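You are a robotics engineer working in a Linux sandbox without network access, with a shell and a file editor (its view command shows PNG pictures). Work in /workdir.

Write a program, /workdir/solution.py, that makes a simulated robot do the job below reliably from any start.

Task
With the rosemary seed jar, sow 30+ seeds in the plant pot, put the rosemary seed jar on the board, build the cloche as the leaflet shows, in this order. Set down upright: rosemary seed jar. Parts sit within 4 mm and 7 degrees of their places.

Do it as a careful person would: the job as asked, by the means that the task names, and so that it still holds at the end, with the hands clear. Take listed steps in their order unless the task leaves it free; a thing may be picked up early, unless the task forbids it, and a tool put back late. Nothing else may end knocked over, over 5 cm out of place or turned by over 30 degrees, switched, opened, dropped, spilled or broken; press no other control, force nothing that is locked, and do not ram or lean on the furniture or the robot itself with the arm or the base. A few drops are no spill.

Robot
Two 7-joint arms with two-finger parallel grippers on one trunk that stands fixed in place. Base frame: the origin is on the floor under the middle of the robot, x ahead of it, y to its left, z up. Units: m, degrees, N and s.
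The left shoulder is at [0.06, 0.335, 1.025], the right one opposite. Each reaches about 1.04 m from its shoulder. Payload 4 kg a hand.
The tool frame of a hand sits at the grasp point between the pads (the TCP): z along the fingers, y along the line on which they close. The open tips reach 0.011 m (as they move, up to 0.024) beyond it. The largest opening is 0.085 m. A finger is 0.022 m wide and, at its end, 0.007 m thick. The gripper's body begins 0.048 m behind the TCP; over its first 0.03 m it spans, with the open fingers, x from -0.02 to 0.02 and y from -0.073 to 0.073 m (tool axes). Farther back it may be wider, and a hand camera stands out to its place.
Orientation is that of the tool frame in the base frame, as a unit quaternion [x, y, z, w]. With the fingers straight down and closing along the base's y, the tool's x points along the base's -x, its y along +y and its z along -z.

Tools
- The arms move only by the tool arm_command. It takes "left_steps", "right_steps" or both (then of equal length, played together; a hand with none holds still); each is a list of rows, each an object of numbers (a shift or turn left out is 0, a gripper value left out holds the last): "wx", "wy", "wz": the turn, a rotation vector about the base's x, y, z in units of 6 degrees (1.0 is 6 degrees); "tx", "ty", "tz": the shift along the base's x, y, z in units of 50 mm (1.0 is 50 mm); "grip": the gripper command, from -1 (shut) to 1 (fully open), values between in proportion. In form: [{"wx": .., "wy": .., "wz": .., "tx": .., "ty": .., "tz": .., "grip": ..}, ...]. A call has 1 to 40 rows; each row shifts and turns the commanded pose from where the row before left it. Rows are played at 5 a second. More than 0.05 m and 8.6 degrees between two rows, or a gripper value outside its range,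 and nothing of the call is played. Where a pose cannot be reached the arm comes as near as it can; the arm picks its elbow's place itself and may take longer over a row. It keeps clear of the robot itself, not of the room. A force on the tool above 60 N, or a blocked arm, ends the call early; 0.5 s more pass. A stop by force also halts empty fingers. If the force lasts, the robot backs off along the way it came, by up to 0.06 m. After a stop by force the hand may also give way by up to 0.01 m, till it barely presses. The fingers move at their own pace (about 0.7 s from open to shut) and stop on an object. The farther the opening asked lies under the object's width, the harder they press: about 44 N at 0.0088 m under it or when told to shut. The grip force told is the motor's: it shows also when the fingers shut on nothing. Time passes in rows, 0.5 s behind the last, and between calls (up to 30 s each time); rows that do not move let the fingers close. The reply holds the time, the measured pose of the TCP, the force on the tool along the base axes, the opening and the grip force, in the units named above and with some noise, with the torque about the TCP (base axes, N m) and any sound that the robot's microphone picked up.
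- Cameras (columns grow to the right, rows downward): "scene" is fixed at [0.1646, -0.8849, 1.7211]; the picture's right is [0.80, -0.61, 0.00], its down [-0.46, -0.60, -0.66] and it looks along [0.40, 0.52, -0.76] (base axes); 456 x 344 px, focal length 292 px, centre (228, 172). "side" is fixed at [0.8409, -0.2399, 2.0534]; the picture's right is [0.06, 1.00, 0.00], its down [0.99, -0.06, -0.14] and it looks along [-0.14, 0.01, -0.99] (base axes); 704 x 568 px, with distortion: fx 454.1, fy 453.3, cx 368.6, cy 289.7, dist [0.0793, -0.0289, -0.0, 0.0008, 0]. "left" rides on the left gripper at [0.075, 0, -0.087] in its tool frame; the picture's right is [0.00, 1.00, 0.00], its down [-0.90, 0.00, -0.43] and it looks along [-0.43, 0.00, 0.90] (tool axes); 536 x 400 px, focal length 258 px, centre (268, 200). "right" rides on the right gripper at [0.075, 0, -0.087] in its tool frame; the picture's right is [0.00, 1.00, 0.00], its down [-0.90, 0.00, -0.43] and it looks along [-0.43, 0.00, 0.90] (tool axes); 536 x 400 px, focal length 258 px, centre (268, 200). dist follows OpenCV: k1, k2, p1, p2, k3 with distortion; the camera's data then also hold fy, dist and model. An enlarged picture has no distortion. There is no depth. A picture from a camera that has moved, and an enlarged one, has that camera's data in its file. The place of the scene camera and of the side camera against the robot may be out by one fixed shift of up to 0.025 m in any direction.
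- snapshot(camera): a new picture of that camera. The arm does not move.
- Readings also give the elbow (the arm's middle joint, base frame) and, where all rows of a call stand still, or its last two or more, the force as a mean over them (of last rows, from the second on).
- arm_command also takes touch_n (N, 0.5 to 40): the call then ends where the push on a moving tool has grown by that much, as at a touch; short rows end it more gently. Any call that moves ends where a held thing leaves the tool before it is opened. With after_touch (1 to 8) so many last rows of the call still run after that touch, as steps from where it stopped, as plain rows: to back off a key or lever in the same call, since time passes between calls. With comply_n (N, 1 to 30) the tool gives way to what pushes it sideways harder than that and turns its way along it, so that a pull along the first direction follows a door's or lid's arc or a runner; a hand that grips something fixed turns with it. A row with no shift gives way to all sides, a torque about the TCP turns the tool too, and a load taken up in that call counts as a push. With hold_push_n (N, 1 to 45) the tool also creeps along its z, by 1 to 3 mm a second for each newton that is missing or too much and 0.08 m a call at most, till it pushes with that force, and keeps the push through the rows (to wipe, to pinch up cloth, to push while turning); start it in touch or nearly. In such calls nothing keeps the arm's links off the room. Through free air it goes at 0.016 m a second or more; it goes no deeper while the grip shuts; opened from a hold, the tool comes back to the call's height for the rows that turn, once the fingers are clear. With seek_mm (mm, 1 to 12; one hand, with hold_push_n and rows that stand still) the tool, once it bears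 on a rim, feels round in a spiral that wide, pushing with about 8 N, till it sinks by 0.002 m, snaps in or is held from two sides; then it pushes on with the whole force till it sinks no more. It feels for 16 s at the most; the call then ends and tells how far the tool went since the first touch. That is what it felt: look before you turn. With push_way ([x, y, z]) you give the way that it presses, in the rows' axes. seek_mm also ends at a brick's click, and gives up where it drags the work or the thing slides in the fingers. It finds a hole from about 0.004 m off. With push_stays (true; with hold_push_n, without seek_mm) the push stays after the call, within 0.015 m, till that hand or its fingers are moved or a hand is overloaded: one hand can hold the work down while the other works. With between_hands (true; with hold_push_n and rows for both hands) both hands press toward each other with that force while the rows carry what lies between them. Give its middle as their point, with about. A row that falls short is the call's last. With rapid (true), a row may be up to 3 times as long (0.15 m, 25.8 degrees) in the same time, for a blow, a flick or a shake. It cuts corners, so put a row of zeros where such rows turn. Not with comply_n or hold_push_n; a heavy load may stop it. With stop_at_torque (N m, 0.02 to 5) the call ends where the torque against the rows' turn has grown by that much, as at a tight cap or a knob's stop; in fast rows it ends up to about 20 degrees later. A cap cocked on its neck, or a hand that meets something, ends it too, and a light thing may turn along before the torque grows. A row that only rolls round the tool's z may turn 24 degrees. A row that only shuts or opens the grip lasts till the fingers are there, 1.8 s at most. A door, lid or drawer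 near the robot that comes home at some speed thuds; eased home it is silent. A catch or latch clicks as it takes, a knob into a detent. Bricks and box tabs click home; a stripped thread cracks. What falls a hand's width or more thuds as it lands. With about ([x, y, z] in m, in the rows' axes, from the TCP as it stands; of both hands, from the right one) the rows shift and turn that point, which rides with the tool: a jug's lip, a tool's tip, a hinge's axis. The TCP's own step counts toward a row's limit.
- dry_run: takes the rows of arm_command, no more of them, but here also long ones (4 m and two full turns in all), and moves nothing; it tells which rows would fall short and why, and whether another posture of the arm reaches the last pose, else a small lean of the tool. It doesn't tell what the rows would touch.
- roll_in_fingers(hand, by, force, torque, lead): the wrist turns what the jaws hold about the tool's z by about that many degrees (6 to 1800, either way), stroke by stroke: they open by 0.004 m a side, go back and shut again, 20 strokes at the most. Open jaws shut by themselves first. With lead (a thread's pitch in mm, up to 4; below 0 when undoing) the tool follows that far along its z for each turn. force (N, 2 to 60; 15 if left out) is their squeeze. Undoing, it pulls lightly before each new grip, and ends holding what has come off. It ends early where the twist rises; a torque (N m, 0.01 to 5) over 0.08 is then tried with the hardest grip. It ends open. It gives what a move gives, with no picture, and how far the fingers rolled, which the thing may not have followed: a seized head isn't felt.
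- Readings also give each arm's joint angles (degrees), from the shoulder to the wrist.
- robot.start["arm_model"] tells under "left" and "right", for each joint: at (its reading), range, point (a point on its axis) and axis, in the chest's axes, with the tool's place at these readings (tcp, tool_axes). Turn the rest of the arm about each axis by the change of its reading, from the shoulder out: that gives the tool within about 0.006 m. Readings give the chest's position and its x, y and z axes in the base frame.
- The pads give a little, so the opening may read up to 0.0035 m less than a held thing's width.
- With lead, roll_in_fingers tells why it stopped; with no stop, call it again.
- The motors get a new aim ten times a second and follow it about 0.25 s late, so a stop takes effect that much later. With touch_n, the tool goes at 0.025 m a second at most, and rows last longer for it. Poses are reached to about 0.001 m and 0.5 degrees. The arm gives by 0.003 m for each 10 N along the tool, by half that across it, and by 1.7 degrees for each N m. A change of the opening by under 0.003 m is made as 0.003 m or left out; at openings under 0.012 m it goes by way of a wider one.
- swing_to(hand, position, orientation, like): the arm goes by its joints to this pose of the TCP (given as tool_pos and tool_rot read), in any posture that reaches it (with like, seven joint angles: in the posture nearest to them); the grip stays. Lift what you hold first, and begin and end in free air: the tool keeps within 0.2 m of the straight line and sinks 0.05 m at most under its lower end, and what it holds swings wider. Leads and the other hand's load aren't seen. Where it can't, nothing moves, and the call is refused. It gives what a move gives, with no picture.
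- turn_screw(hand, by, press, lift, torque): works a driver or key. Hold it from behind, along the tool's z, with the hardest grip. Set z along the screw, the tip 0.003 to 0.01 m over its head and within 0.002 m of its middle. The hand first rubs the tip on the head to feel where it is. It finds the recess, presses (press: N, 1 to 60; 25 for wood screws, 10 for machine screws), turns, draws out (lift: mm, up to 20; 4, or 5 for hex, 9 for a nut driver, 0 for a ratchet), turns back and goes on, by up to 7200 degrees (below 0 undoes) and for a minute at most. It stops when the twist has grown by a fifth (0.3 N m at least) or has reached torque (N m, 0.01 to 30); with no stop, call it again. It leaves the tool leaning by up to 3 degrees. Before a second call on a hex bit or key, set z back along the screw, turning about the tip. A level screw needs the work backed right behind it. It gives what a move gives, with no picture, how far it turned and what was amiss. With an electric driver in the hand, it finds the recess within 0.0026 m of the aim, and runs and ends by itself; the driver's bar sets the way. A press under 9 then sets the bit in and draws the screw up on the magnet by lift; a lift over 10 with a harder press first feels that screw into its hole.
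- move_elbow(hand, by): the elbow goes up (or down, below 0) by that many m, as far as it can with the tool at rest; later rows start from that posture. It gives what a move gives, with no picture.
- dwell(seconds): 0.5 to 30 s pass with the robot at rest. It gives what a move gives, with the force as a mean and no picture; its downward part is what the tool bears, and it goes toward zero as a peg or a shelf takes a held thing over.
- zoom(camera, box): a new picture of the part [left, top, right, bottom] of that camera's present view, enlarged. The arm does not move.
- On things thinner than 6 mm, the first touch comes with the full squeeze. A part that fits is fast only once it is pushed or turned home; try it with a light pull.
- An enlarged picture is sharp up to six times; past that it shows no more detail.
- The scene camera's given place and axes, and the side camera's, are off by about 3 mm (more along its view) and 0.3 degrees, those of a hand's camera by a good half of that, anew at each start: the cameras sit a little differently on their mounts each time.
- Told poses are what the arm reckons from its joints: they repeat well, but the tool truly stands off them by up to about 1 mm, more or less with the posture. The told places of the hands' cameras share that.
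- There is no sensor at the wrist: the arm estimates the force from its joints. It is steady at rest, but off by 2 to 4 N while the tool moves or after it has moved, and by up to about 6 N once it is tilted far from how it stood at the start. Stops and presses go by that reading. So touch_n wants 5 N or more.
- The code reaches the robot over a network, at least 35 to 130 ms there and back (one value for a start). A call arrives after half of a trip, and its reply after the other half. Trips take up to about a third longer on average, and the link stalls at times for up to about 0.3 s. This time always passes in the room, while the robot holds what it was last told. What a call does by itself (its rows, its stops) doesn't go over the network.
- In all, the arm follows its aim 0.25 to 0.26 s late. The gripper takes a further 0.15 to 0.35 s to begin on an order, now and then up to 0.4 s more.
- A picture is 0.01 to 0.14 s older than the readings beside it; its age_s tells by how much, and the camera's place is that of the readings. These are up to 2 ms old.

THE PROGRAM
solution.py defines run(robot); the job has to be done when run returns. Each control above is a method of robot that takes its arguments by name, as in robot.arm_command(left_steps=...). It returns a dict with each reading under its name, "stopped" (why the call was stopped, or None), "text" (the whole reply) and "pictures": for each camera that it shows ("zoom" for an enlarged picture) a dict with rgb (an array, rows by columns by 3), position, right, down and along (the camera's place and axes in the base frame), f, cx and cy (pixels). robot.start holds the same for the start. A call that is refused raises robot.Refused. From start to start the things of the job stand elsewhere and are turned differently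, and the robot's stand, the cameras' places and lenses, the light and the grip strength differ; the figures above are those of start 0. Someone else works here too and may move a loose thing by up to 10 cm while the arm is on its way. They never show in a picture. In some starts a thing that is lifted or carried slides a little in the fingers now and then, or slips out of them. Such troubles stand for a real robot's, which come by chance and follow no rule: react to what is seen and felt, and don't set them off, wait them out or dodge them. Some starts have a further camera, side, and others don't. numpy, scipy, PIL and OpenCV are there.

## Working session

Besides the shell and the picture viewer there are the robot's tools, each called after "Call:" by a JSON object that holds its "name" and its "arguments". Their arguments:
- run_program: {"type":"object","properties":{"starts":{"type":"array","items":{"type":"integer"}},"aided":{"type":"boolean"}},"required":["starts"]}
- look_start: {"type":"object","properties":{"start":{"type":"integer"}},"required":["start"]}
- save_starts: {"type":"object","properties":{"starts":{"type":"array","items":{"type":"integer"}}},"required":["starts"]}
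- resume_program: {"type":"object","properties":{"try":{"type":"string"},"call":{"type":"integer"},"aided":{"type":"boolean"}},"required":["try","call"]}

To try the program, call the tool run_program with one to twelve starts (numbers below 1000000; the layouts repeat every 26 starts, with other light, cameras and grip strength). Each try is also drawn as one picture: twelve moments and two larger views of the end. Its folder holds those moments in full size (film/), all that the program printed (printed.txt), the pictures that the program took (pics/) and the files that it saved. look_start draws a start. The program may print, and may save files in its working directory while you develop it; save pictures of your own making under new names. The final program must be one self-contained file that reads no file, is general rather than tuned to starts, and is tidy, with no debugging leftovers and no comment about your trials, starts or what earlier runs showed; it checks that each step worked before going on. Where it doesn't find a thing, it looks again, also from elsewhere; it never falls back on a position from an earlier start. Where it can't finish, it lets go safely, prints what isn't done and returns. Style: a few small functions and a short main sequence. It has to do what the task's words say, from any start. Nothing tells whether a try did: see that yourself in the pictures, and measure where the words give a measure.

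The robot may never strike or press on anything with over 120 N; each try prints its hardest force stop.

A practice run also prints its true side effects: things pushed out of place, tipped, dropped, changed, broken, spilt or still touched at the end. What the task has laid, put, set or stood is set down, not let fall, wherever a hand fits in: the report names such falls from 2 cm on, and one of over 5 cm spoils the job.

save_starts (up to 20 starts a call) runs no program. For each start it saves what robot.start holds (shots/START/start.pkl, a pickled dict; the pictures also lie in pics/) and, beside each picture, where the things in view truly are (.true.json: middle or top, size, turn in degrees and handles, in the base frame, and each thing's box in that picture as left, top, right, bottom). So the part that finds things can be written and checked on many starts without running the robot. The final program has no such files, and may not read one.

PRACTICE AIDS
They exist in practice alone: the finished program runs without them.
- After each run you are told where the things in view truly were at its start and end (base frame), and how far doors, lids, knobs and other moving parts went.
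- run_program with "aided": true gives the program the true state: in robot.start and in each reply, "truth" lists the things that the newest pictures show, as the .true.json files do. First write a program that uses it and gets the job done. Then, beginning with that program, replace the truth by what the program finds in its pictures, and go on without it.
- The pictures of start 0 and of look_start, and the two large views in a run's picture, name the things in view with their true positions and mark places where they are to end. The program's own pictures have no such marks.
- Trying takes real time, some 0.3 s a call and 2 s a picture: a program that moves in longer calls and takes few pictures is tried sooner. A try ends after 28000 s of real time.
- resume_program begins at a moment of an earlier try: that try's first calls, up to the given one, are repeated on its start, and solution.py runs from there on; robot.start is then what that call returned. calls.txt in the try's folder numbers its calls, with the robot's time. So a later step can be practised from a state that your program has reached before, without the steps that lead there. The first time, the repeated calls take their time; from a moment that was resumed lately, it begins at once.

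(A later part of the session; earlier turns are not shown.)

Call:
{"name": "run_program", "arguments": {"starts": [80,77,74,75,76,78,79,81], "aided": true}}

```text
start 80: the program ran to its end; ended at 471 s after 264 calls; force stops 0; side effects: none; picture: runs/034_start80/film.png
truly, at the start (base frame, m): rosemary seed jar middle [0.68, 0.309, 0.843], turned -92.0 degrees; plant pot middle [0.893, -0.04, 0.846], turned 154.0 degrees; board top [0.665, -0.085, 0.81], turned 95.0 degrees; cloche dish middle [0.665, -0.085, 0.828], turned 95.0 degrees; plant stake middle [0.729, -0.318, 0.872], turned 95.0 degrees; stem thermometer middle [0.637, -0.325, 0.871], turned 95.0 degrees; clear dome middle [0.647, 0.109, 0.903], turned 95.0 degrees; vent plug middle [0.628, -0.239, 0.822], turned 95.0 degrees; cloche board middle [0.665, -0.085, 0.806], turned 95.0 degrees; stake holder middle [0.685, -0.319, 0.825], turned 95.0 degrees
truly, at the end (base frame, m): rosemary seed jar middle [0.699, -0.235, 0.853], turned -128.0 degrees; plant pot middle [0.665, -0.087, 0.879], turned 165.0 degrees; board top [0.665, -0.085, 0.81], turned 95.0 degrees; cloche dish middle [0.665, -0.085, 0.828], turned 95.0 degrees; plant stake middle [0.67, -0.145, 0.874], turned 95.0 degrees; stem thermometer middle [0.661, -0.024, 0.874], turned 138.0 degrees; clear dome middle [0.665, -0.084, 0.91], turned 95.0 degrees; vent plug middle [0.664, -0.084, 1.003], turned 83.0 degrees; cloche board middle [0.665, -0.085, 0.806], turned 95.0 degrees; stake holder middle [0.684, -0.32, 0.825], turned 96.0 degrees; plant label middle [0.796, -0.299, 0.804], turned -82.0 degrees
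truly, parts that move: seed drawer slides from 0 (shut) to 300 (open) mm: 0 at the start, 0 to 0 on the way, 0 at the end; label drawer slides from 0 (shut) to 300 (open) mm: 0 at the start, 0 to 0 on the way, 0 at the end; mister nozzle turns from 0 (shut) to 90 (open) degrees: 90 at the start, 90 to 90 on the way, 90 at the end; mister trigger turns from 0 (shut) to 20 (open) degrees: -0 at the start, -0 to -0 on the way, -0 at the end; cloth drawer slides from 0 (shut) to 300 (open) mm: 0 at the start, 0 to 0 on the way, 0 at the end; propagator switch turns from -12 (shut) to 12 (open) degrees: -12 at the start, -12 to -12 on the way, -12 at the end
Done: the seeds are sown, the jar is on the board and the cloche is built.

start 77: the program ran to its end; ended at 445 s after 255 calls; force stops 0; side effects: none; picture: runs/034_start77/film.png
truly, at the start (base frame, m): rosemary seed jar middle [0.733, 0.283, 0.843], turned -94.0 degrees; plant pot middle [0.899, -0.053, 0.846], turned 93.0 degrees; board top [0.653, -0.102, 0.808], turned 95.0 degrees; cloche dish middle [0.653, -0.102, 0.826], turned 95.0 degrees; plant stake middle [0.716, -0.335, 0.869], turned 95.0 degrees; stem thermometer middle [0.629, -0.343, 0.869], turned 94.0 degrees; clear dome middle [0.637, 0.092, 0.901], turned 95.0 degrees; vent plug middle [0.615, -0.256, 0.82], turned 95.0 degrees
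truly, at the end (base frame, m): rosemary seed jar middle [0.683, -0.249, 0.851], turned -129.0 degrees; plant pot middle [0.651, -0.102, 0.878], turned 83.0 degrees; board top [0.653, -0.102, 0.808], turned 95.0 degrees; cloche dish middle [0.653, -0.102, 0.826], turned 95.0 degrees; plant stake middle [0.658, -0.161, 0.872], turned 95.0 degrees; stem thermometer middle [0.65, -0.041, 0.872], turned 138.0 degrees; clear dome middle [0.653, -0.102, 0.908], turned 71.0 degrees; vent plug middle [0.653, -0.102, 1.001], turned 107.0 degrees; cloche board middle [0.653, -0.102, 0.804], turned 95.0 degrees; stake holder middle [0.671, -0.337, 0.823], turned 95.0 degrees
truly, parts that move: seed drawer slides from 0 (shut) to 300 (open) mm: 0 at the start, 0 to 0 on the way, 0 at the end; kitchen scale tare button slides from 0 (shut) to 2 (open) mm: -0 at the start, -0 to -0 on the way, -0 at the end; label drawer slides from 0 (shut) to 300 (open) mm: 0 at the start, 0 to 0 on the way, 0 at the end; mister nozzle turns from 0 (shut) to 90 (open) degrees: 90 at the start, 90 to 90 on the way, 90 at the end; mister trigger turns from 0 (shut) to 20 (open) degrees: -0 at the start, -0 to -0 on the way, -0 at the end; cloth drawer slides from 0 (shut) to 300 (open) mm: 0 at the start, 0 to 0 on the way, 0 at the end
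Done: the seeds are sown, the jar is on the board and the cloche is built.

start 74: the program ran to its end; ended at 455 s after 251 calls; force stops 0; side effects: none; picture: runs/034_start74/film.png
truly, at the start (base frame, m): rosemary seed jar middle [0.585, 0.297, 0.843], turned -85.0 degrees; plant pot middle [0.781, -0.086, 0.846], turned -79.0 degrees; board top [0.56, -0.089, 0.808], turned -88.0 degrees; cloche dish middle [0.56, -0.089, 0.826], turned -88.0 degrees; plant stake middle [0.506, 0.142, 0.869], turned -88.0 degrees; stem thermometer middle [0.599, 0.151, 0.869], turned -88.0 degrees; clear dome middle [0.567, -0.283, 0.901], turned -88.0 degrees; vent plug middle [0.604, 0.063, 0.82], turned -88.0 degrees; stake holder middle [0.551, 0.146, 0.823], turned -88.0 degrees; cloche board middle [0.56, -0.089, 0.804], turned -88.0 degrees
truly, at the end (base frame, m): rosemary seed jar middle [0.535, 0.058, 0.851], turned -9.0 degrees; plant pot middle [0.561, -0.091, 0.878], turned -68.0 degrees; board top [0.56, -0.089, 0.808], turned -88.0 degrees; cloche dish middle [0.56, -0.089, 0.826], turned -88.0 degrees; plant stake middle [0.558, -0.03, 0.872], turned -88.0 degrees; stem thermometer middle [0.563, -0.151, 0.872], turned -137.0 degrees; clear dome middle [0.561, -0.09, 0.908], turned -55.0 degrees; vent plug middle [0.562, -0.09, 1.001], turned -93.0 degrees; cloche board middle [0.56, -0.089, 0.804], turned -88.0 degrees; stake holder middle [0.551, 0.146, 0.823], turned -88.0 degrees; cloche leaflet middle [0.55, -0.612, 0.933], turned -91.0 degrees
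truly, parts that move: seed drawer slides from 0 (shut) to 300 (open) mm: 0 at the start, 0 to 0 on the way, 0 at the end; kitchen scale tare button slides from 0 (shut) to 2 (open) mm: -0 at the start, -0 to -0 on the way, -0 at the end; label drawer slides from 0 (shut) to 300 (open) mm: 0 at the start, 0 to 0 on the way, 0 at the end; mister nozzle turns from 0 (shut) to 90 (open) degrees: 90 at the start, 90 to 90 on the way, 90 at the end; mister trigger turns from 0 (shut) to 20 (open) degrees: -0 at the start, -0 to -0 on the way, -0 at the end
Done: the seeds are sown, the jar is on the board and the cloche is built.

start 75: the program ran to its end; ended at 486 s after 268 calls; force stops 0; side effects: none; picture: runs/034_start75/film.png
truly, at the start (base frame, m): rosemary seed jar middle [0.661, 0.225, 0.843], turned -88.0 degrees; plant pot middle [0.828, -0.019, 0.846], turned -112.0 degrees; board top [0.609, -0.117, 0.808], turned -91.0 degrees; cloche dish middle [0.609, -0.117, 0.826], turned -91.0 degrees; plant stake middle [0.567, 0.117, 0.869], turned -91.0 degrees; stem thermometer middle [0.66, 0.12, 0.869], turned -91.0 degrees; clear dome middle [0.606, -0.312, 0.901], turned -91.0 degrees; vent plug middle [0.661, 0.033, 0.82], turned -91.0 degrees; cloche board middle [0.609, -0.117, 0.804], turned -91.0 degrees; stake holder middle [0.613, 0.118, 0.823], turned -91.0 degrees
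truly, at the end (base frame, m): rosemary seed jar middle [0.552, 0.025, 0.851], turned -100.0 degrees; plant pot middle [0.609, -0.115, 0.878], turned -113.0 degrees; board top [0.609, -0.117, 0.808], turned -91.0 degrees; cloche dish middle [0.609, -0.117, 0.826], turned -91.0 degrees; plant stake middle [0.61, -0.057, 0.872], turned -91.0 degrees; stem thermometer middle [0.607, -0.178, 0.872], turned -104.0 degrees; clear dome middle [0.611, -0.117, 0.908], turned -79.0 degrees; vent plug middle [0.611, -0.118, 1.001], turned -79.0 degrees; cloche board middle [0.609, -0.117, 0.804], turned -91.0 degrees; stake holder middle [0.612, 0.119, 0.823], turned -90.0 degrees
truly, parts that move: seed drawer slides from 0 (shut) to 300 (open) mm: 0 at the start, 0 to 0 on the way, 0 at the end; label drawer slides from 0 (shut) to 300 (open) mm: 0 at the start, 0 to 0 on the way, 0 at the end; mister nozzle turns from 0 (shut) to 90 (open) degrees: 90 at the start, 90 to 90 on the way, 90 at the end; mister trigger turns from 0 (shut) to 20 (open) degrees: -0 at the start, -0 to -0 on the way, -0 at the end
Done: the seeds are sown, the jar is on the board and the cloche is built.

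start 76: the program ran to its end; ended at 509 s after 266 calls; force stops 0; side effects: none; picture: runs/034_start76/film.png
truly, at the start (base frame, m): rosemary seed jar middle [0.662, 0.254, 0.843], turned -90.0 degrees; plant pot middle [0.936, -0.184, 0.846], turned 101.0 degrees; board top [0.613, -0.103, 0.808], turned -90.0 degrees; cloche dish middle [0.613, -0.103, 0.826], turned -90.0 degrees; plant stake middle [0.569, 0.13, 0.869], turned -90.0 degrees; stem thermometer middle [0.661, 0.134, 0.869], turned -90.0 degrees; clear dome middle [0.612, -0.298, 0.901], turned -90.0 degrees; vent plug middle [0.663, 0.047, 0.82], turned -90.0 degrees; stake holder middle [0.614, 0.132, 0.823], turned -90.0 degrees; cloche board middle [0.613, -0.103, 0.804], turned -90.0 degrees
truly, at the end (base frame, m): rosemary seed jar middle [0.553, 0.03, 0.851], turned -102.0 degrees; plant pot middle [0.613, -0.105, 0.878], turned 101.0 degrees; board top [0.613, -0.103, 0.808], turned -90.0 degrees; cloche dish middle [0.613, -0.104, 0.826], turned -90.0 degrees; plant stake middle [0.613, -0.044, 0.872], turned -90.0 degrees; stem thermometer middle [0.615, -0.165, 0.872], turned -135.0 degrees; clear dome middle [0.614, -0.103, 0.908], turned -52.0 degrees; vent plug middle [0.614, -0.103, 1.001], turned -78.0 degrees; cloche board middle [0.613, -0.103, 0.804], turned -90.0 degrees; stake holder middle [0.614, 0.132, 0.823], turned -90.0 degrees
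truly, parts that move: seed drawer slides from 0 (shut) to 300 (open) mm: 0 at the start, 0 to 0 on the way, 0 at the end; label drawer slides from 0 (shut) to 300 (open) mm: 0 at the start, 0 to 0 on the way, 0 at the end; mister nozzle turns from 0 (shut) to 90 (open) degrees: 90 at the start, 90 to 90 on the way, 90 at the end; mister trigger turns from 0 (shut) to 20 (open) degrees: -0 at the start, -0 to -0 on the way, -0 at the end; meter needle turns from -47 (shut) to 47 (open) degrees: -45 at the start, -45 to -45 on the way, -45 at the end
Done: the seeds are sown, the jar is on the board and the cloche is built.

start 78: the program ran to its end; ended at 521 s after 258 calls; force stops 0; side effects: none; picture: runs/034_start78/film.png
truly, at the start (base frame, m): rosemary seed jar middle [0.697, 0.279, 0.843], turned -76.0 degrees; plant pot middle [0.924, -0.106, 0.846], turned 79.0 degrees; board top [0.656, -0.09, 0.808], turned -92.0 degrees; cloche dish middle [0.656, -0.09, 0.826], turned -92.0 degrees; plant stake middle [0.618, 0.144, 0.869], turned -92.0 degrees; stem thermometer middle [0.711, 0.146, 0.869], turned -92.0 degrees; clear dome middle [0.65, -0.285, 0.901], turned -92.0 degrees; vent plug middle [0.711, 0.058, 0.82], turned -92.0 degrees; cloche board middle [0.656, -0.09, 0.804], turned -92.0 degrees
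truly, at the end (base frame, m): rosemary seed jar middle [0.6, 0.042, 0.851], turned -100.0 degrees; plant pot middle [0.655, -0.091, 0.878], turned 93.0 degrees; board top [0.656, -0.091, 0.808], turned -92.0 degrees; cloche dish middle [0.657, -0.091, 0.826], turned -92.0 degrees; plant stake middle [0.658, -0.033, 0.872], turned -92.0 degrees; stem thermometer middle [0.655, -0.152, 0.872], turned -110.0 degrees; clear dome middle [0.658, -0.092, 0.908], turned -91.0 degrees; vent plug middle [0.659, -0.092, 1.001], turned -104.0 degrees; cloche board middle [0.656, -0.091, 0.804], turned -92.0 degrees; stake holder middle [0.664, 0.144, 0.823], turned -92.0 degrees
truly, parts that move: seed drawer slides from 0 (shut) to 300 (open) mm: 0 at the start, 0 to 0 on the way, 0 at the end; label drawer slides from 0 (shut) to 300 (open) mm: 0 at the start, 0 to 0 on the way, 0 at the end; kitchen scale tare button slides from 0 (shut) to 2 (open) mm: -0 at the start, -0 to -0 on the way, -0 at the end; mister nozzle turns from 0 (shut) to 90 (open) degrees: 90 at the start, 90 to 90 on the way, 90 at the end; mister trigger turns from 0 (shut) to 20 (open) degrees: -0 at the start, -0 to -0 on the way, -0 at the end
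Done: the seeds are sown, the jar is on the board and the cloche is built.

start 79: the program ran to its end; ended at 26 s after 17 calls; force stops 0; side effects: none; picture: runs/034_start79/film.png
truly, at the start (base frame, m): rosemary seed jar middle [0.695, 0.283, 0.843], turned -87.0 degrees; plant pot middle [0.911, 0.024, 0.846], turned 121.0 degrees; board top [0.668, -0.043, 0.808], turned -90.0 degrees; cloche dish middle [0.668, -0.043, 0.826], turned -90.0 degrees; plant stake middle [0.621, 0.19, 0.869], turned -90.0 degrees; stem thermometer middle [0.714, 0.195, 0.869], turned -89.0 degrees; clear dome middle [0.67, -0.237, 0.901], turned -90.0 degrees; vent plug middle [0.717, 0.108, 0.82], turned -90.0 degrees; cloche board middle [0.668, -0.043, 0.804], turned -90.0 degrees
truly, at the end (base frame, m): rosemary seed jar middle [0.695, 0.283, 0.843], turned -87.0 degrees; plant pot middle [0.911, 0.024, 0.846], turned 121.0 degrees; board top [0.668, -0.043, 0.808], turned -90.0 degrees; cloche dish middle [0.668, -0.043, 0.826], turned -90.0 degrees; plant stake middle [0.621, 0.19, 0.869], turned -90.0 degrees; stem thermometer middle [0.714, 0.195, 0.869], turned -89.0 degrees; clear dome middle [0.67, -0.237, 0.901], turned -90.0 degrees; vent plug middle [0.717, 0.108, 0.82], turned -90.0 degrees
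Stopped: no arm has a clear way. Not done: jar, pot, stake, thermometer, dome, plug.

start 81: the program ran to its end; ended at 553 s after 278 calls; force stops 0; side effects: none; picture: runs/034_start81/film.png
truly, at the start (base frame, m): rosemary seed jar middle [0.65, 0.39, 0.843], turned -87.0 degrees; plant pot middle [0.877, -0.103, 0.846], turned -118.0 degrees; board top [0.616, 0.029, 0.808], turned -91.0 degrees; cloche dish middle [0.616, 0.029, 0.826], turned -91.0 degrees; plant stake middle [0.577, 0.263, 0.869], turned -91.0 degrees; stem thermometer middle [0.67, 0.265, 0.869], turned -91.0 degrees; clear dome middle [0.612, -0.166, 0.901], turned -91.0 degrees; vent plug middle [0.67, 0.178, 0.82], turned -91.0 degrees; cloche leaflet middle [0.619, -0.483, 0.933], turned -91.0 degrees; stake holder middle [0.622, 0.264, 0.823], turned -91.0 degrees; cloche board middle [0.616, 0.029, 0.804], turned -91.0 degrees
truly, at the end (base frame, m): rosemary seed jar middle [0.603, 0.193, 0.851], turned 14.0 degrees; plant pot middle [0.616, 0.031, 0.878], turned -130.0 degrees; board top [0.617, 0.029, 0.808], turned -91.0 degrees; cloche dish middle [0.617, 0.029, 0.826], turned -91.0 degrees; plant stake middle [0.618, 0.087, 0.872], turned -91.0 degrees; stem thermometer middle [0.616, -0.033, 0.872], turned -96.0 degrees; clear dome middle [0.616, 0.03, 0.908], turned -100.0 degrees; vent plug middle [0.617, 0.03, 1.001], turned -104.0 degrees; cloche board middle [0.617, 0.029, 0.804], turned -91.0 degrees; stake holder middle [0.622, 0.264, 0.823], turned -91.0 degrees
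truly, parts that move: seed drawer slides from 0 (shut) to 300 (open) mm: 0 at the start, 0 to 0 on the way, 0 at the end; kitchen scale tare button slides from 0 (shut) to 2 (open) mm: -0 at the start, -0 to -0 on the way, -0 at the end; mister nozzle turns from 0 (shut) to 90 (open) degrees: 90 at the start, 90 to 90 on the way, 90 at the end; mister trigger turns from 0 (shut) to 20 (open) degrees: -0 at the start, -0 to -0 on the way, -0 at the end; label drawer slides from 0 (shut) to 300 (open) mm: 0 at the start, 0 to 0 on the way, 0 at the end
Setback: the dome is not where it was.
Done: the seeds are sown, the jar is on the board and the cloche is built.
```

```bash
cd /workdir; ls runs | tail -20; cat runs/034_start79/log.txt | head -80; cat runs/034_start79/printed.txt | tail -20; grep REBASE runs/034*/log.txt | head -30
```

```text
030_start56
030_start63
030_start69
030_start70
030_start71
030_start72
031_start69
032_start63
033_start69
033_start73
033_start77
033_start80
034_start74
034_start75
034_start76
034_start77
034_start78
034_start79
034_start80
034_start81
   15 c4 begin ('left', 'y0 l36', ['l0', 'r0', 'r0'])
   15 c9   see 002_dish 0.80 0.81 d [-0.6 -0.5 0.0] err [-0.6 0.5 0.0] 
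   15 c10   see 003_sockets 0.63 d [-0.0 -0.2 0.0] err [-0.6 0.3 0.0] dyaw 0.4 
   15 c11   see 004_board 0.75 d [0.2 1.0 0.0] err [-0.4 1.5 0.0] dyaw 0.3 
   15 c12   see 005_thermometer 0.70 1.00 d [-3.0 -2.1 0.0] err [0.9 1.6 1.0] tilt 2.0/4 
   15 c13   see 006_holder 0.52 d [-5.1 -5.0 0.0]  
   15 c14   see 007_dome 0.70 0.47 d [0.1 0.9 0.0] err [-1.9 -0.1 0.0] 
   15 c15   see 008_plug 0.66 1.00 d [0.7 1.8 0.0] err [-0.3 -0.2 0.0] 
   15 c16   see 009_jar 0.48 0.54 d [-0.1 1.0 0.0] err [36.9 -592.0 3.0] 
   15 c17   see 010_pot 0.90 1.00 d [2.4 0.7 0.0] err [-0.6 -1.3 0.0] 
   15 c17 PRINT Stopped: no arm has a clear way. Not done: jar, pot, stake, thermometer, dome, plug.
   15 c17 END pot [243.0 67.0] z -32 tilt 0
   15 c17 END stake [-47.0 174.5] z -3 tilt 2
   15 c17 END thermometer [46.0 296.5] z -4 tilt 4
   15 c17 END dome [2.0 -194.0] z -7 tilt 0
   15 c17 END plug [49.0 151.0] z -181 tilt 0
Stopped: no arm has a clear way. Not done: jar, pot, stake, thermometer, dome, plug.
runs/034_start74/log.txt:  437 c241 REBASE [0.6 -0.2 8.4] 0.9 [60.0, 40.0, 42.0, 60.0, 152.0, -72.0, 12.0]
runs/034_start74/log.txt:  441 c244 REBASE [-0.6 0.1 -8.4] 0.8 [58.0, 40.0, 42.0, 54.0, 152.0, -79.0, 10.0]
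runs/034_start74/log.txt:  449 c247 REBASE [0.5 0.5 17.8] 0.8 [59.0, 41.0, 42.0, 58.0, 151.0, -74.0, 12.0]
runs/034_start74/log.txt:  451 c248 REBASE [0.1 -0.1 -17.7] 0.8 [57.0, 41.0, 42.0, 49.0, 151.0, -83.0, 10.0]
runs/034_start75/log.txt:  468 c258 REBASE [0.2 0.6 10.0] 0.6 [43.0, 38.0, 20.0, 63.0, -31.0, 58.0, -138.0]
runs/034_start75/log.txt:  472 c261 REBASE [-0.2 -0.2 -9.6] 0.5 [43.0, 38.0, 21.0, 58.0, -30.0, 63.0, -141.0]
runs/034_start75/log.txt:  480 c264 REBASE [0.2 0.4 18.3] 1.1 [43.0, 38.0, 20.0, 63.0, -31.0, 58.0, -139.0]
runs/034_start75/log.txt:  482 c265 REBASE [0.1 -0.5 -18.3] 1.2 [43.0, 38.0, 21.0, 54.0, -29.0, 67.0, -143.0]
runs/034_start76/log.txt:  491 c256 REBASE [0.0 -0.8 8.6] 0.7 [42.0, 37.0, 19.0, 65.0, -31.0, 57.0, -137.0]
runs/034_start76/log.txt:  495 c259 REBASE [-0.8 0.9 -8.9] 0.5 [42.0, 37.0, 20.0, 60.0, -30.0, 63.0, -139.0]
runs/034_start76/log.txt:  503 c262 REBASE [0.8 0.1 18.9] 0.8 [42.0, 37.0, 19.0, 64.0, -31.0, 58.0, -137.0]
runs/034_start76/log.txt:  506 c263 REBASE [-0.2 0.3 -18.6] 1.1 [41.0, 37.0, 20.0, 56.0, -29.0, 66.0, -141.0]
runs/034_start77/log.txt:  373 c216 REBASE [0.9 0.6 5.7] 0.5 [-7.0, 36.0, -52.0, 89.0, -124.0, -46.0, -53.0]
runs/034_start77/log.txt:  376 c218 REBASE [-0.8 -0.6 -5.0] 0.2 [-8.0, 34.0, -54.0, 86.0, -127.0, -50.0, -49.0]
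runs/034_start77/log.txt:  427 c245 REBASE [0.8 -0.0 8.4] 0.9 [39.0, 38.0, 41.0, 65.0, -32.0, 72.0, -145.0]
runs/034_start77/log.txt:  430 c248 REBASE [-0.7 -0.2 -8.0] 0.5 [38.0, 37.0, 41.0, 59.0, -32.0, 78.0, -147.0]
runs/034_start77/log.txt:  439 c251 REBASE [-0.1 -0.1 16.9] 0.8 [38.0, 38.0, 40.0, 64.0, -32.0, 72.0, -145.0]
runs/034_start77/log.txt:  441 c252 REBASE [0.1 0.0 -17.2] 1.0 [37.0, 38.0, 41.0, 55.0, -31.0, 81.0, -148.0]
runs/034_start78/log.txt:  502 c248 REBASE [-0.5 0.2 8.2] 0.2 [54.0, 44.0, 44.0, 60.0, 141.0, -59.0, 22.0]
runs/034_start78/log.txt:  506 c251 REBASE [0.6 0.4 -8.1] 0.0 [54.0, 43.0, 45.0, 56.0, 142.0, -64.0, 20.0]
runs/034_start78/log.txt:  514 c254 REBASE [-0.6 -0.4 17.3] 0.6 [54.0, 44.0, 45.0, 60.0, 140.0, -60.0, 22.0]
runs/034_start78/log.txt:  517 c255 REBASE [0.2 0.0 -17.1] 1.0 [53.0, 43.0, 46.0, 51.0, 142.0, -68.0, 18.0]
runs/034_start80/log.txt:  453 c254 REBASE [-0.2 0.0 9.2] 0.5 [45.0, 43.0, 53.0, 60.0, 141.0, -76.0, 23.0]
runs/034_start80/log.txt:  456 c257 REBASE [0.3 0.6 -8.2] 0.6 [44.0, 42.0, 53.0, 54.0, 142.0, -82.0, 21.0]
runs/034_start80/log.txt:  465 c260 REBASE [-0.5 -1.0 17.8] 0.7 [44.0, 43.0, 53.0, 58.0, 141.0, -77.0, 23.0]
runs/034_start80/log.txt:  467 c261 REBASE [-0.3 0.6 -18.5] 0.8 [42.0, 43.0, 53.0, 50.0, 142.0, -85.0, 20.0]
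runs/034_start81/log.txt:  535 c268 REBASE [-0.2 -1.5 6.7] 0.6 [36.0, 35.0, 20.0, 64.0, -20.0, 70.0, -148.0]
runs/034_start81/log.txt:  539 c271 REBASE [-0.2 0.3 -5.5] 0.2 [36.0, 34.0, 21.0, 58.0, -19.0, 76.0, -149.0]
runs/034_start81/log.txt:  547 c274 REBASE [0.5 0.3 15.1] 0.3 [36.0, 35.0, 21.0, 63.0, -20.0, 70.0, -148.0]
runs/034_start81/log.txt:  549 c275 REBASE [-0.4 0.2 -15.0] 0.8 [35.0, 35.0, 21.0, 54.0, -19.0, 79.0, -150.0]
```

```bash
cd /workdir; cat src/a_base.py src/b_arm.py
```

```text
"""Sow rosemary from its jar, put the jar on the board and build the cloche."""
import itertools
from collections import namedtuple
from contextlib import suppress

import cv2
import numpy as np
from scipy.ndimage import gaussian_filter, map_coordinates
from scipy.spatial.transform import Rotation as Rot

X, Y, Z = np.eye(3)
MAT, BOARD, JAR_ALOFT, HIGH = 0.803, 0.808, 1.012, 1.16
SOCKET_RADIUS, SOCKET_TOP, DISH_FLOOR, POT_SEAT, PLUG_SEAT = 0.0585, 0.031, 0.007, 0.027, 0.174
RODS, ROD_LENGTH, ROD_OFFSET, HOLDER_FLOOR, HOLDER_TOP = ('stake', 'thermometer'), 0.115, 0.0452, 0.004, 0.029
SEEDS_WANTED, SEED_AREA = 30, 0.8e-6

# Each thing as a stack of upright cylinders: radius and top above its foot.
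SHAPES = {
    'dish': [(0.084, 0.022), (0.044, 0.037)],
    'pot': [(0.051, 0.085)],
    'jar': [(0.020, 0.086)],
    'dome': [(0.076, 0.125), (0.062, 0.148), (0.042, 0.160), (0.020, 0.186)],
    'plug': [(0.019, 0.025)],
    'stake': [(0.012, 0.115)],
    'thermometer': [(0.010, 0.115)],
}

# How each thing is held: the point of its axis `height` above its foot lies on the pads, `reach` beyond the TCP.
# The fingers come at `opening`, are told to go to `squeeze` and have lost the thing under `empty`.
Grip = namedtuple('Grip', 'height reach leans roll opening squeeze empty standoff')
GRIPS = {
    'jar': Grip(0.048, 0.0, (70,), 180, 0.085, 0.034, 0.036, 0.09),
    'pot': Grip(0.044, 0.004, (70,), 180, 0.085, 0.0765, 0.07, 0.11),
    'stake': Grip(0.114, 0.0115, (20, 35), 0, 0.035, 0.0, 0.0015, 0.07),
    'thermometer': Grip(0.114, 0.0115, (20, 35, 50), 0, 0.035, 0.0, 0.008, 0.07),
    'dome': Grip(0.176, 0.011, (20, 32, 45), 0, 0.070, 0.028, 0.033, 0.07),
    'plug': Grip(0.023, 0.015, (15, 28, 40), 0, 0.050, 0.028, 0.033, 0.08),
}
FINGERTIP = (0.007, 0, 0.023)

# What each thing goes into or onto, and how high above that one's foot its own foot ends.
SEATS = {'jar': ('board', 0.0), 'pot': ('dish', POT_SEAT), 'stake': ('dish', DISH_FLOOR),
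         'thermometer': ('dish', DISH_FLOOR), 'dome': ('dish', DISH_FLOOR), 'plug': ('dome', PLUG_SEAT)}


class Setback(Exception):
    """Something slipped, was shifted or was in the way; the step may be tried again."""


class Trouble(Exception):
    """A step cannot be done."""


def heading(yaw):
    return np.array([np.cos(np.radians(yaw)), np.sin(np.radians(yaw)), 0.0])


def bearing(way):
    return np.degrees(np.arctan2(way[..., 1], way[..., 0]))


def at_height(p, z):
    return np.array([p[0], p[1], z])


def apart(a, b):
    return float(np.hypot(a[0] - b[0], a[1] - b[1]))


def attitude(yaw, lean, roll=0.0):
    """Fingers `lean` degrees ahead of straight down; roll 0 has the camera below, 180 on top."""
    return Rot.from_euler('ZYZ', [yaw, 180 - lean, roll], degrees=True)


# ---------------------------------------------------------------- the arms

# A held thing, with its foot and its axis in the tool frame.
Load = namedtuple('Load', 'name foot axis')


def hand_balls(opening):
    """The hand as balls in its tool frame: x, y, z and radius."""
    pad, tip, knuckle = opening / 2 + 0.004, 0.024 - 1.8 * opening ** 2, 0.047 + 0.13 * opening
    finger = [(0.007, pad, tip - 0.005, 0.006), (-0.007, pad, tip - 0.005, 0.006), (0, pad, tip - 0.022, 0.011),
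              (0, pad + 0.001, tip - 0.04, 0.016), (0, 0.030 + 0.33 * opening, -0.050, 0.020),
              (0, knuckle, -0.080, 0.020), (0.060, 0.022, -0.156, 0.028)]
    body = [(0.082, 0, -0.100, 0.024), (-0.038, 0, -0.104, 0.025), (0, 0, -0.072, 0.025), (0, 0, -0.115, 0.040)]
    wrist = [(0, 0, z, 0.046) for z in np.arange(-0.15, -0.32, -0.04)]
    return np.vstack([finger, np.array(finger) * [1, -1, 1, 1], body, wrist])


class Arm:
    """One arm: its readings, its moves, what it holds and a model of its joints."""

    def __init__(self, robot, hand):
        self.robot, self.hand, self.reply = robot, hand, robot.start
        self.side = 1 if hand == 'left' else -1
        model = robot.start['arm_model'][hand]
        axes, chest = np.array(robot.start['chest axes']), np.array(robot.start['chest position'])
        self.zero, self.limits = np.radians(model['at']), np.radians(model['range'])
        self.points = np.vstack([model['point'], model['tcp']]) @ axes + chest
        self.axes = np.array(model['axis']) @ axes
        self.axes /= np.linalg.norm(self.axes, axis=1, keepdims=True)
        self.tool = Rot.from_matrix((np.array(model['tool_axes']) @ axes).T).as_matrix()
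        self.aim = self.pos, self.rot
        self.camera, self.load, self.taken_as = Camera(self), None, None

    def read(self, name):
        return np.array(self.reply[f'{self.hand}_{name}'])

    @property
    def pos(self):
        return self.read('tool_pos')

    @property
    def rot(self):
        return Rot.from_quat(self.read('tool_rot'))

    @property
    def joints(self):
        return np.radians(self.read('joint angles'))

    @property
    def foot(self):
        """Where the foot of the held thing is."""
        return self.pos + self.rot.apply(self.load.foot)

    def hold(self, name, foot, axis):
        self.load = Load(name, *self.rot.inv().apply([foot - self.pos, axis]))

    def chain(self, q):
        """Joint points with the TCP, joint axes and tool rotation, for many postures at once."""
        turn, shift = np.tile(np.eye(3), (len(q), 1, 1)), np.zeros((len(q), 3))
        points, axes = [], []
        for i in range(7):
            points.append(turn @ self.points[i] + shift)
            axes.append(turn @ self.axes[i])
            turn = turn @ Rot.from_rotvec(np.outer(q[:, i] - self.zero[i], self.axes[i])).as_matrix()
            shift = points[-1] - turn @ self.points[i]
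        points.append(turn @ self.points[7] + shift)
        return np.stack(points, 1), np.stack(axes, 1), turn @ self.tool

    def solve(self, q, pos, rot, rounds):
        """Least joint motion from q toward the poses; gives the postures and how far they miss."""
        for _ in range(rounds):
            points, axes, tool = self.chain(q)
            twist = Rot.from_matrix(rot.as_matrix() @ tool.transpose(0, 2, 1)).as_rotvec()
            miss = np.hstack([pos - points[:, 7], twist])
            jac = np.concatenate([np.cross(axes, points[:, 7:] - points[:, :7]), axes], 2)
            step = (jac @ np.linalg.solve(jac.transpose(0, 2, 1) @ jac + 2e-4 * np.eye(6), miss[..., None]))[..., 0]
            step /= np.maximum(1, np.abs(step).max(1, keepdims=True) / 0.4)
            q = np.clip(q + step, *self.limits.T)
        return q, np.linalg.norm(miss * [1, 1, 1, 0.2, 0.2, 0.2], axis=1)

    def balls(self, q, hand):
        """Centres and radii of balls that cover the hand and the arm."""
        points, _, tool = self.chain(q)
        forearm = points[:, 3:4] + np.linspace(0, 1, 7)[:, None] * (points[:, 5:6] - points[:, 3:4])
        centres = np.hstack([points[:, 7:] + hand[:, :3] @ tool.transpose(0, 2, 1), forearm])
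        return centres, np.r_[hand[:, 3], [0.06] * 7]

    def send(self, rows, **options):
        """Plays rows; where the tool is stopped or falls short, the robot aims at where it is, and so does this arm."""
        for first in range(0, len(rows), 40):
            self.reply = self.robot.arm_command(**{self.hand + '_steps': rows[first:first + 40]}, **options)
            if self.reply['stopped']:
                break
        off = np.linalg.norm(self.pos - self.aim[0]) > 0.005 or (self.rot * self.aim[1].inv()).magnitude() > 0.035
        if off or self.reply['stopped']:
            self.aim = self.pos, self.rot
        return self.reply['stopped']

    def move(self, pos, rot=None, step=0.03, turn=6.0, **options):
        """A straight line to a pose, eased in and out; gives the reason if the call was stopped."""
        rot = self.aim[1] if rot is None else rot
        shift, twist = pos - self.aim[0], (rot * self.aim[1].inv()).as_rotvec(degrees=True)
        time = np.linspace(0, 1, 2 + int(1.5 * max(np.linalg.norm(shift) / step, np.linalg.norm(twist) / turn)))
        rows = np.outer(np.diff(time ** 2 * (3 - 2 * time)), np.r_[shift / 0.05, twist / 6])
        self.aim = pos, rot
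        return self.send([dict(zip(('tx', 'ty', 'tz', 'wx', 'wy', 'wz'), row)) for row in rows.tolist()], **options)

    def shift(self, by, **options):
        return self.move(self.aim[0] + by, **options)

    def grip(self, opening):
        self.send([{'grip': float(np.clip(opening / 0.0425 - 1, -1, 1))}])

    def wait(self, seconds):
        self.reply = self.robot.dwell(seconds=seconds)

    def swing(self, pos, rot, posture):
        self.reply = self.robot.swing_to(hand=self.hand, position=pos.tolist(), orientation=rot.as_quat().tolist(),
                                         like=np.degrees(posture).tolist())
        self.aim = self.pos, self.rot


# ---------------------------------------------------------------- choosing a way

Leg = namedtuple('Leg', 'paths cylinders opening')


def clearance(centres, radii, cylinders):
    """Each ball's gap to the nearest of the cylinders (x, y, radius, top) or to the table."""
    sideways = np.linalg.norm(centres[..., None, :2] - cylinders[:, :2], axis=-1) - cylinders[:, 2]
    above = centres[..., None, 2] - cylinders[:, 3]
    gaps = np.hypot(np.maximum(sideways, 0), np.maximum(above, 0)).min(-1)
    return np.minimum(gaps, centres[..., 2] - BOARD + 0.02) - radii


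def posture_costs(arm, q, miss, leg):
    """Costs for lack of room, of joint travel, of bend in elbow and wrist, and of reach; 10 is too much."""
    def lack(value, wanted):
        return 10 * np.maximum(0, 1 - value / wanted) ** 3
    spare = np.degrees(np.minimum(q - arm.limits[:, 0], arm.limits[:, 1] - q)).min(1)
    gaps = clearance(*arm.balls(q, hand_balls(leg.opening)), leg.cylinders)
    return np.array([(0.7 * lack(gaps, 0.03) + lack(gaps, 0.006)).sum(1), lack(spare, 30), 2 * lack(np.degrees(q[:, 3]), 55),
                     0.6 * lack(np.degrees(np.abs(q[:, 5])), 40), (miss / 0.003) ** 2])


def path_cost(arm, q, paths, leg):
    """Plays equally long paths from the postures q; gives the cost of each and the last postures."""
    points, _, tool = arm.chain(q)
    pos, rot, costs = points[:, 7], Rot.from_matrix(tool), []
    for poses in zip(*paths):
        shift = np.array([p for p, _ in poses]) - pos
        twist = (Rot.concatenate([r for _, r in poses]) * rot.inv()).as_rotvec()
        count = int(1 + max(np.abs(shift).max() / 0.04, np.abs(twist).max() / 0.2))
        for _ in range(count):
            pos, rot = pos + shift / count, Rot.from_rotvec(twist / count) * rot
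            q, miss = arm.solve(q, pos, rot, 3)
            costs.append(posture_costs(arm, q, miss, leg))
    return (np.max(costs, 0) + np.mean(costs, 0)).sum(0), q


def first_postures(arm, pos, rot):
    """Distinct elbow-up postures that reach a pose."""
    toward = bearing(pos - 0.31 * rot.apply(Z) - arm.points[1])
    seeds = np.radians([(swivel - toward, 25, swivel, 90, a, b, c) for swivel in (-35, 0, 35)
                        for a in (-110, 0, 110) for b in (-60, 60) for c in (-140, -30, 60, 150)])
    q, miss = arm.solve(seeds, pos, rot, 30)
    kept = []
    for posture in q[(miss < 0.001) & (arm.chain(q)[0][:, 3, 2] > 1.2)]:
        if all(np.abs(posture - other).max() > 0.5 for other in kept):
            kept.append(posture)
    return kept


def best_way(arm, legs, swing):
    """Cheapest path of the first leg that also leaves a way through the later legs.

    A leg has alternative paths, the cylinders to keep clear of and the fingers' opening.
    Gives the cost, the posture to begin in and the path.
    """
    starts = [(q, path) for path in legs[0].paths for q in (first_postures(arm, *path[0]) if swing else [arm.joints])]
    if not starts:
        return np.inf, None, None
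    q, origin = np.array([posture for posture, _ in starts]), np.arange(len(starts))
    on_the_way = [posture_costs(arm, q + share * (arm.joints - q), 0 * origin, legs[0])[0] for share in np.arange(0, 1, 0.1)]
    effort = 0.05 * np.abs(q - arm.joints).max(1) + swing * np.max(on_the_way, 0)
    cost, q = path_cost(arm, q, [path for _, path in starts], legs[0])
    cost += effort
    for leg in legs[1:]:
        kept = np.argsort(cost)[:20]
        repeated = np.repeat(kept, len(leg.paths))
        more, q = path_cost(arm, q[repeated], leg.paths * len(kept), leg)
        cost, origin = cost[repeated] + more, origin[repeated]
    best = np.argmin(cost)
    return (cost[best], *starts[origin[best]])
```

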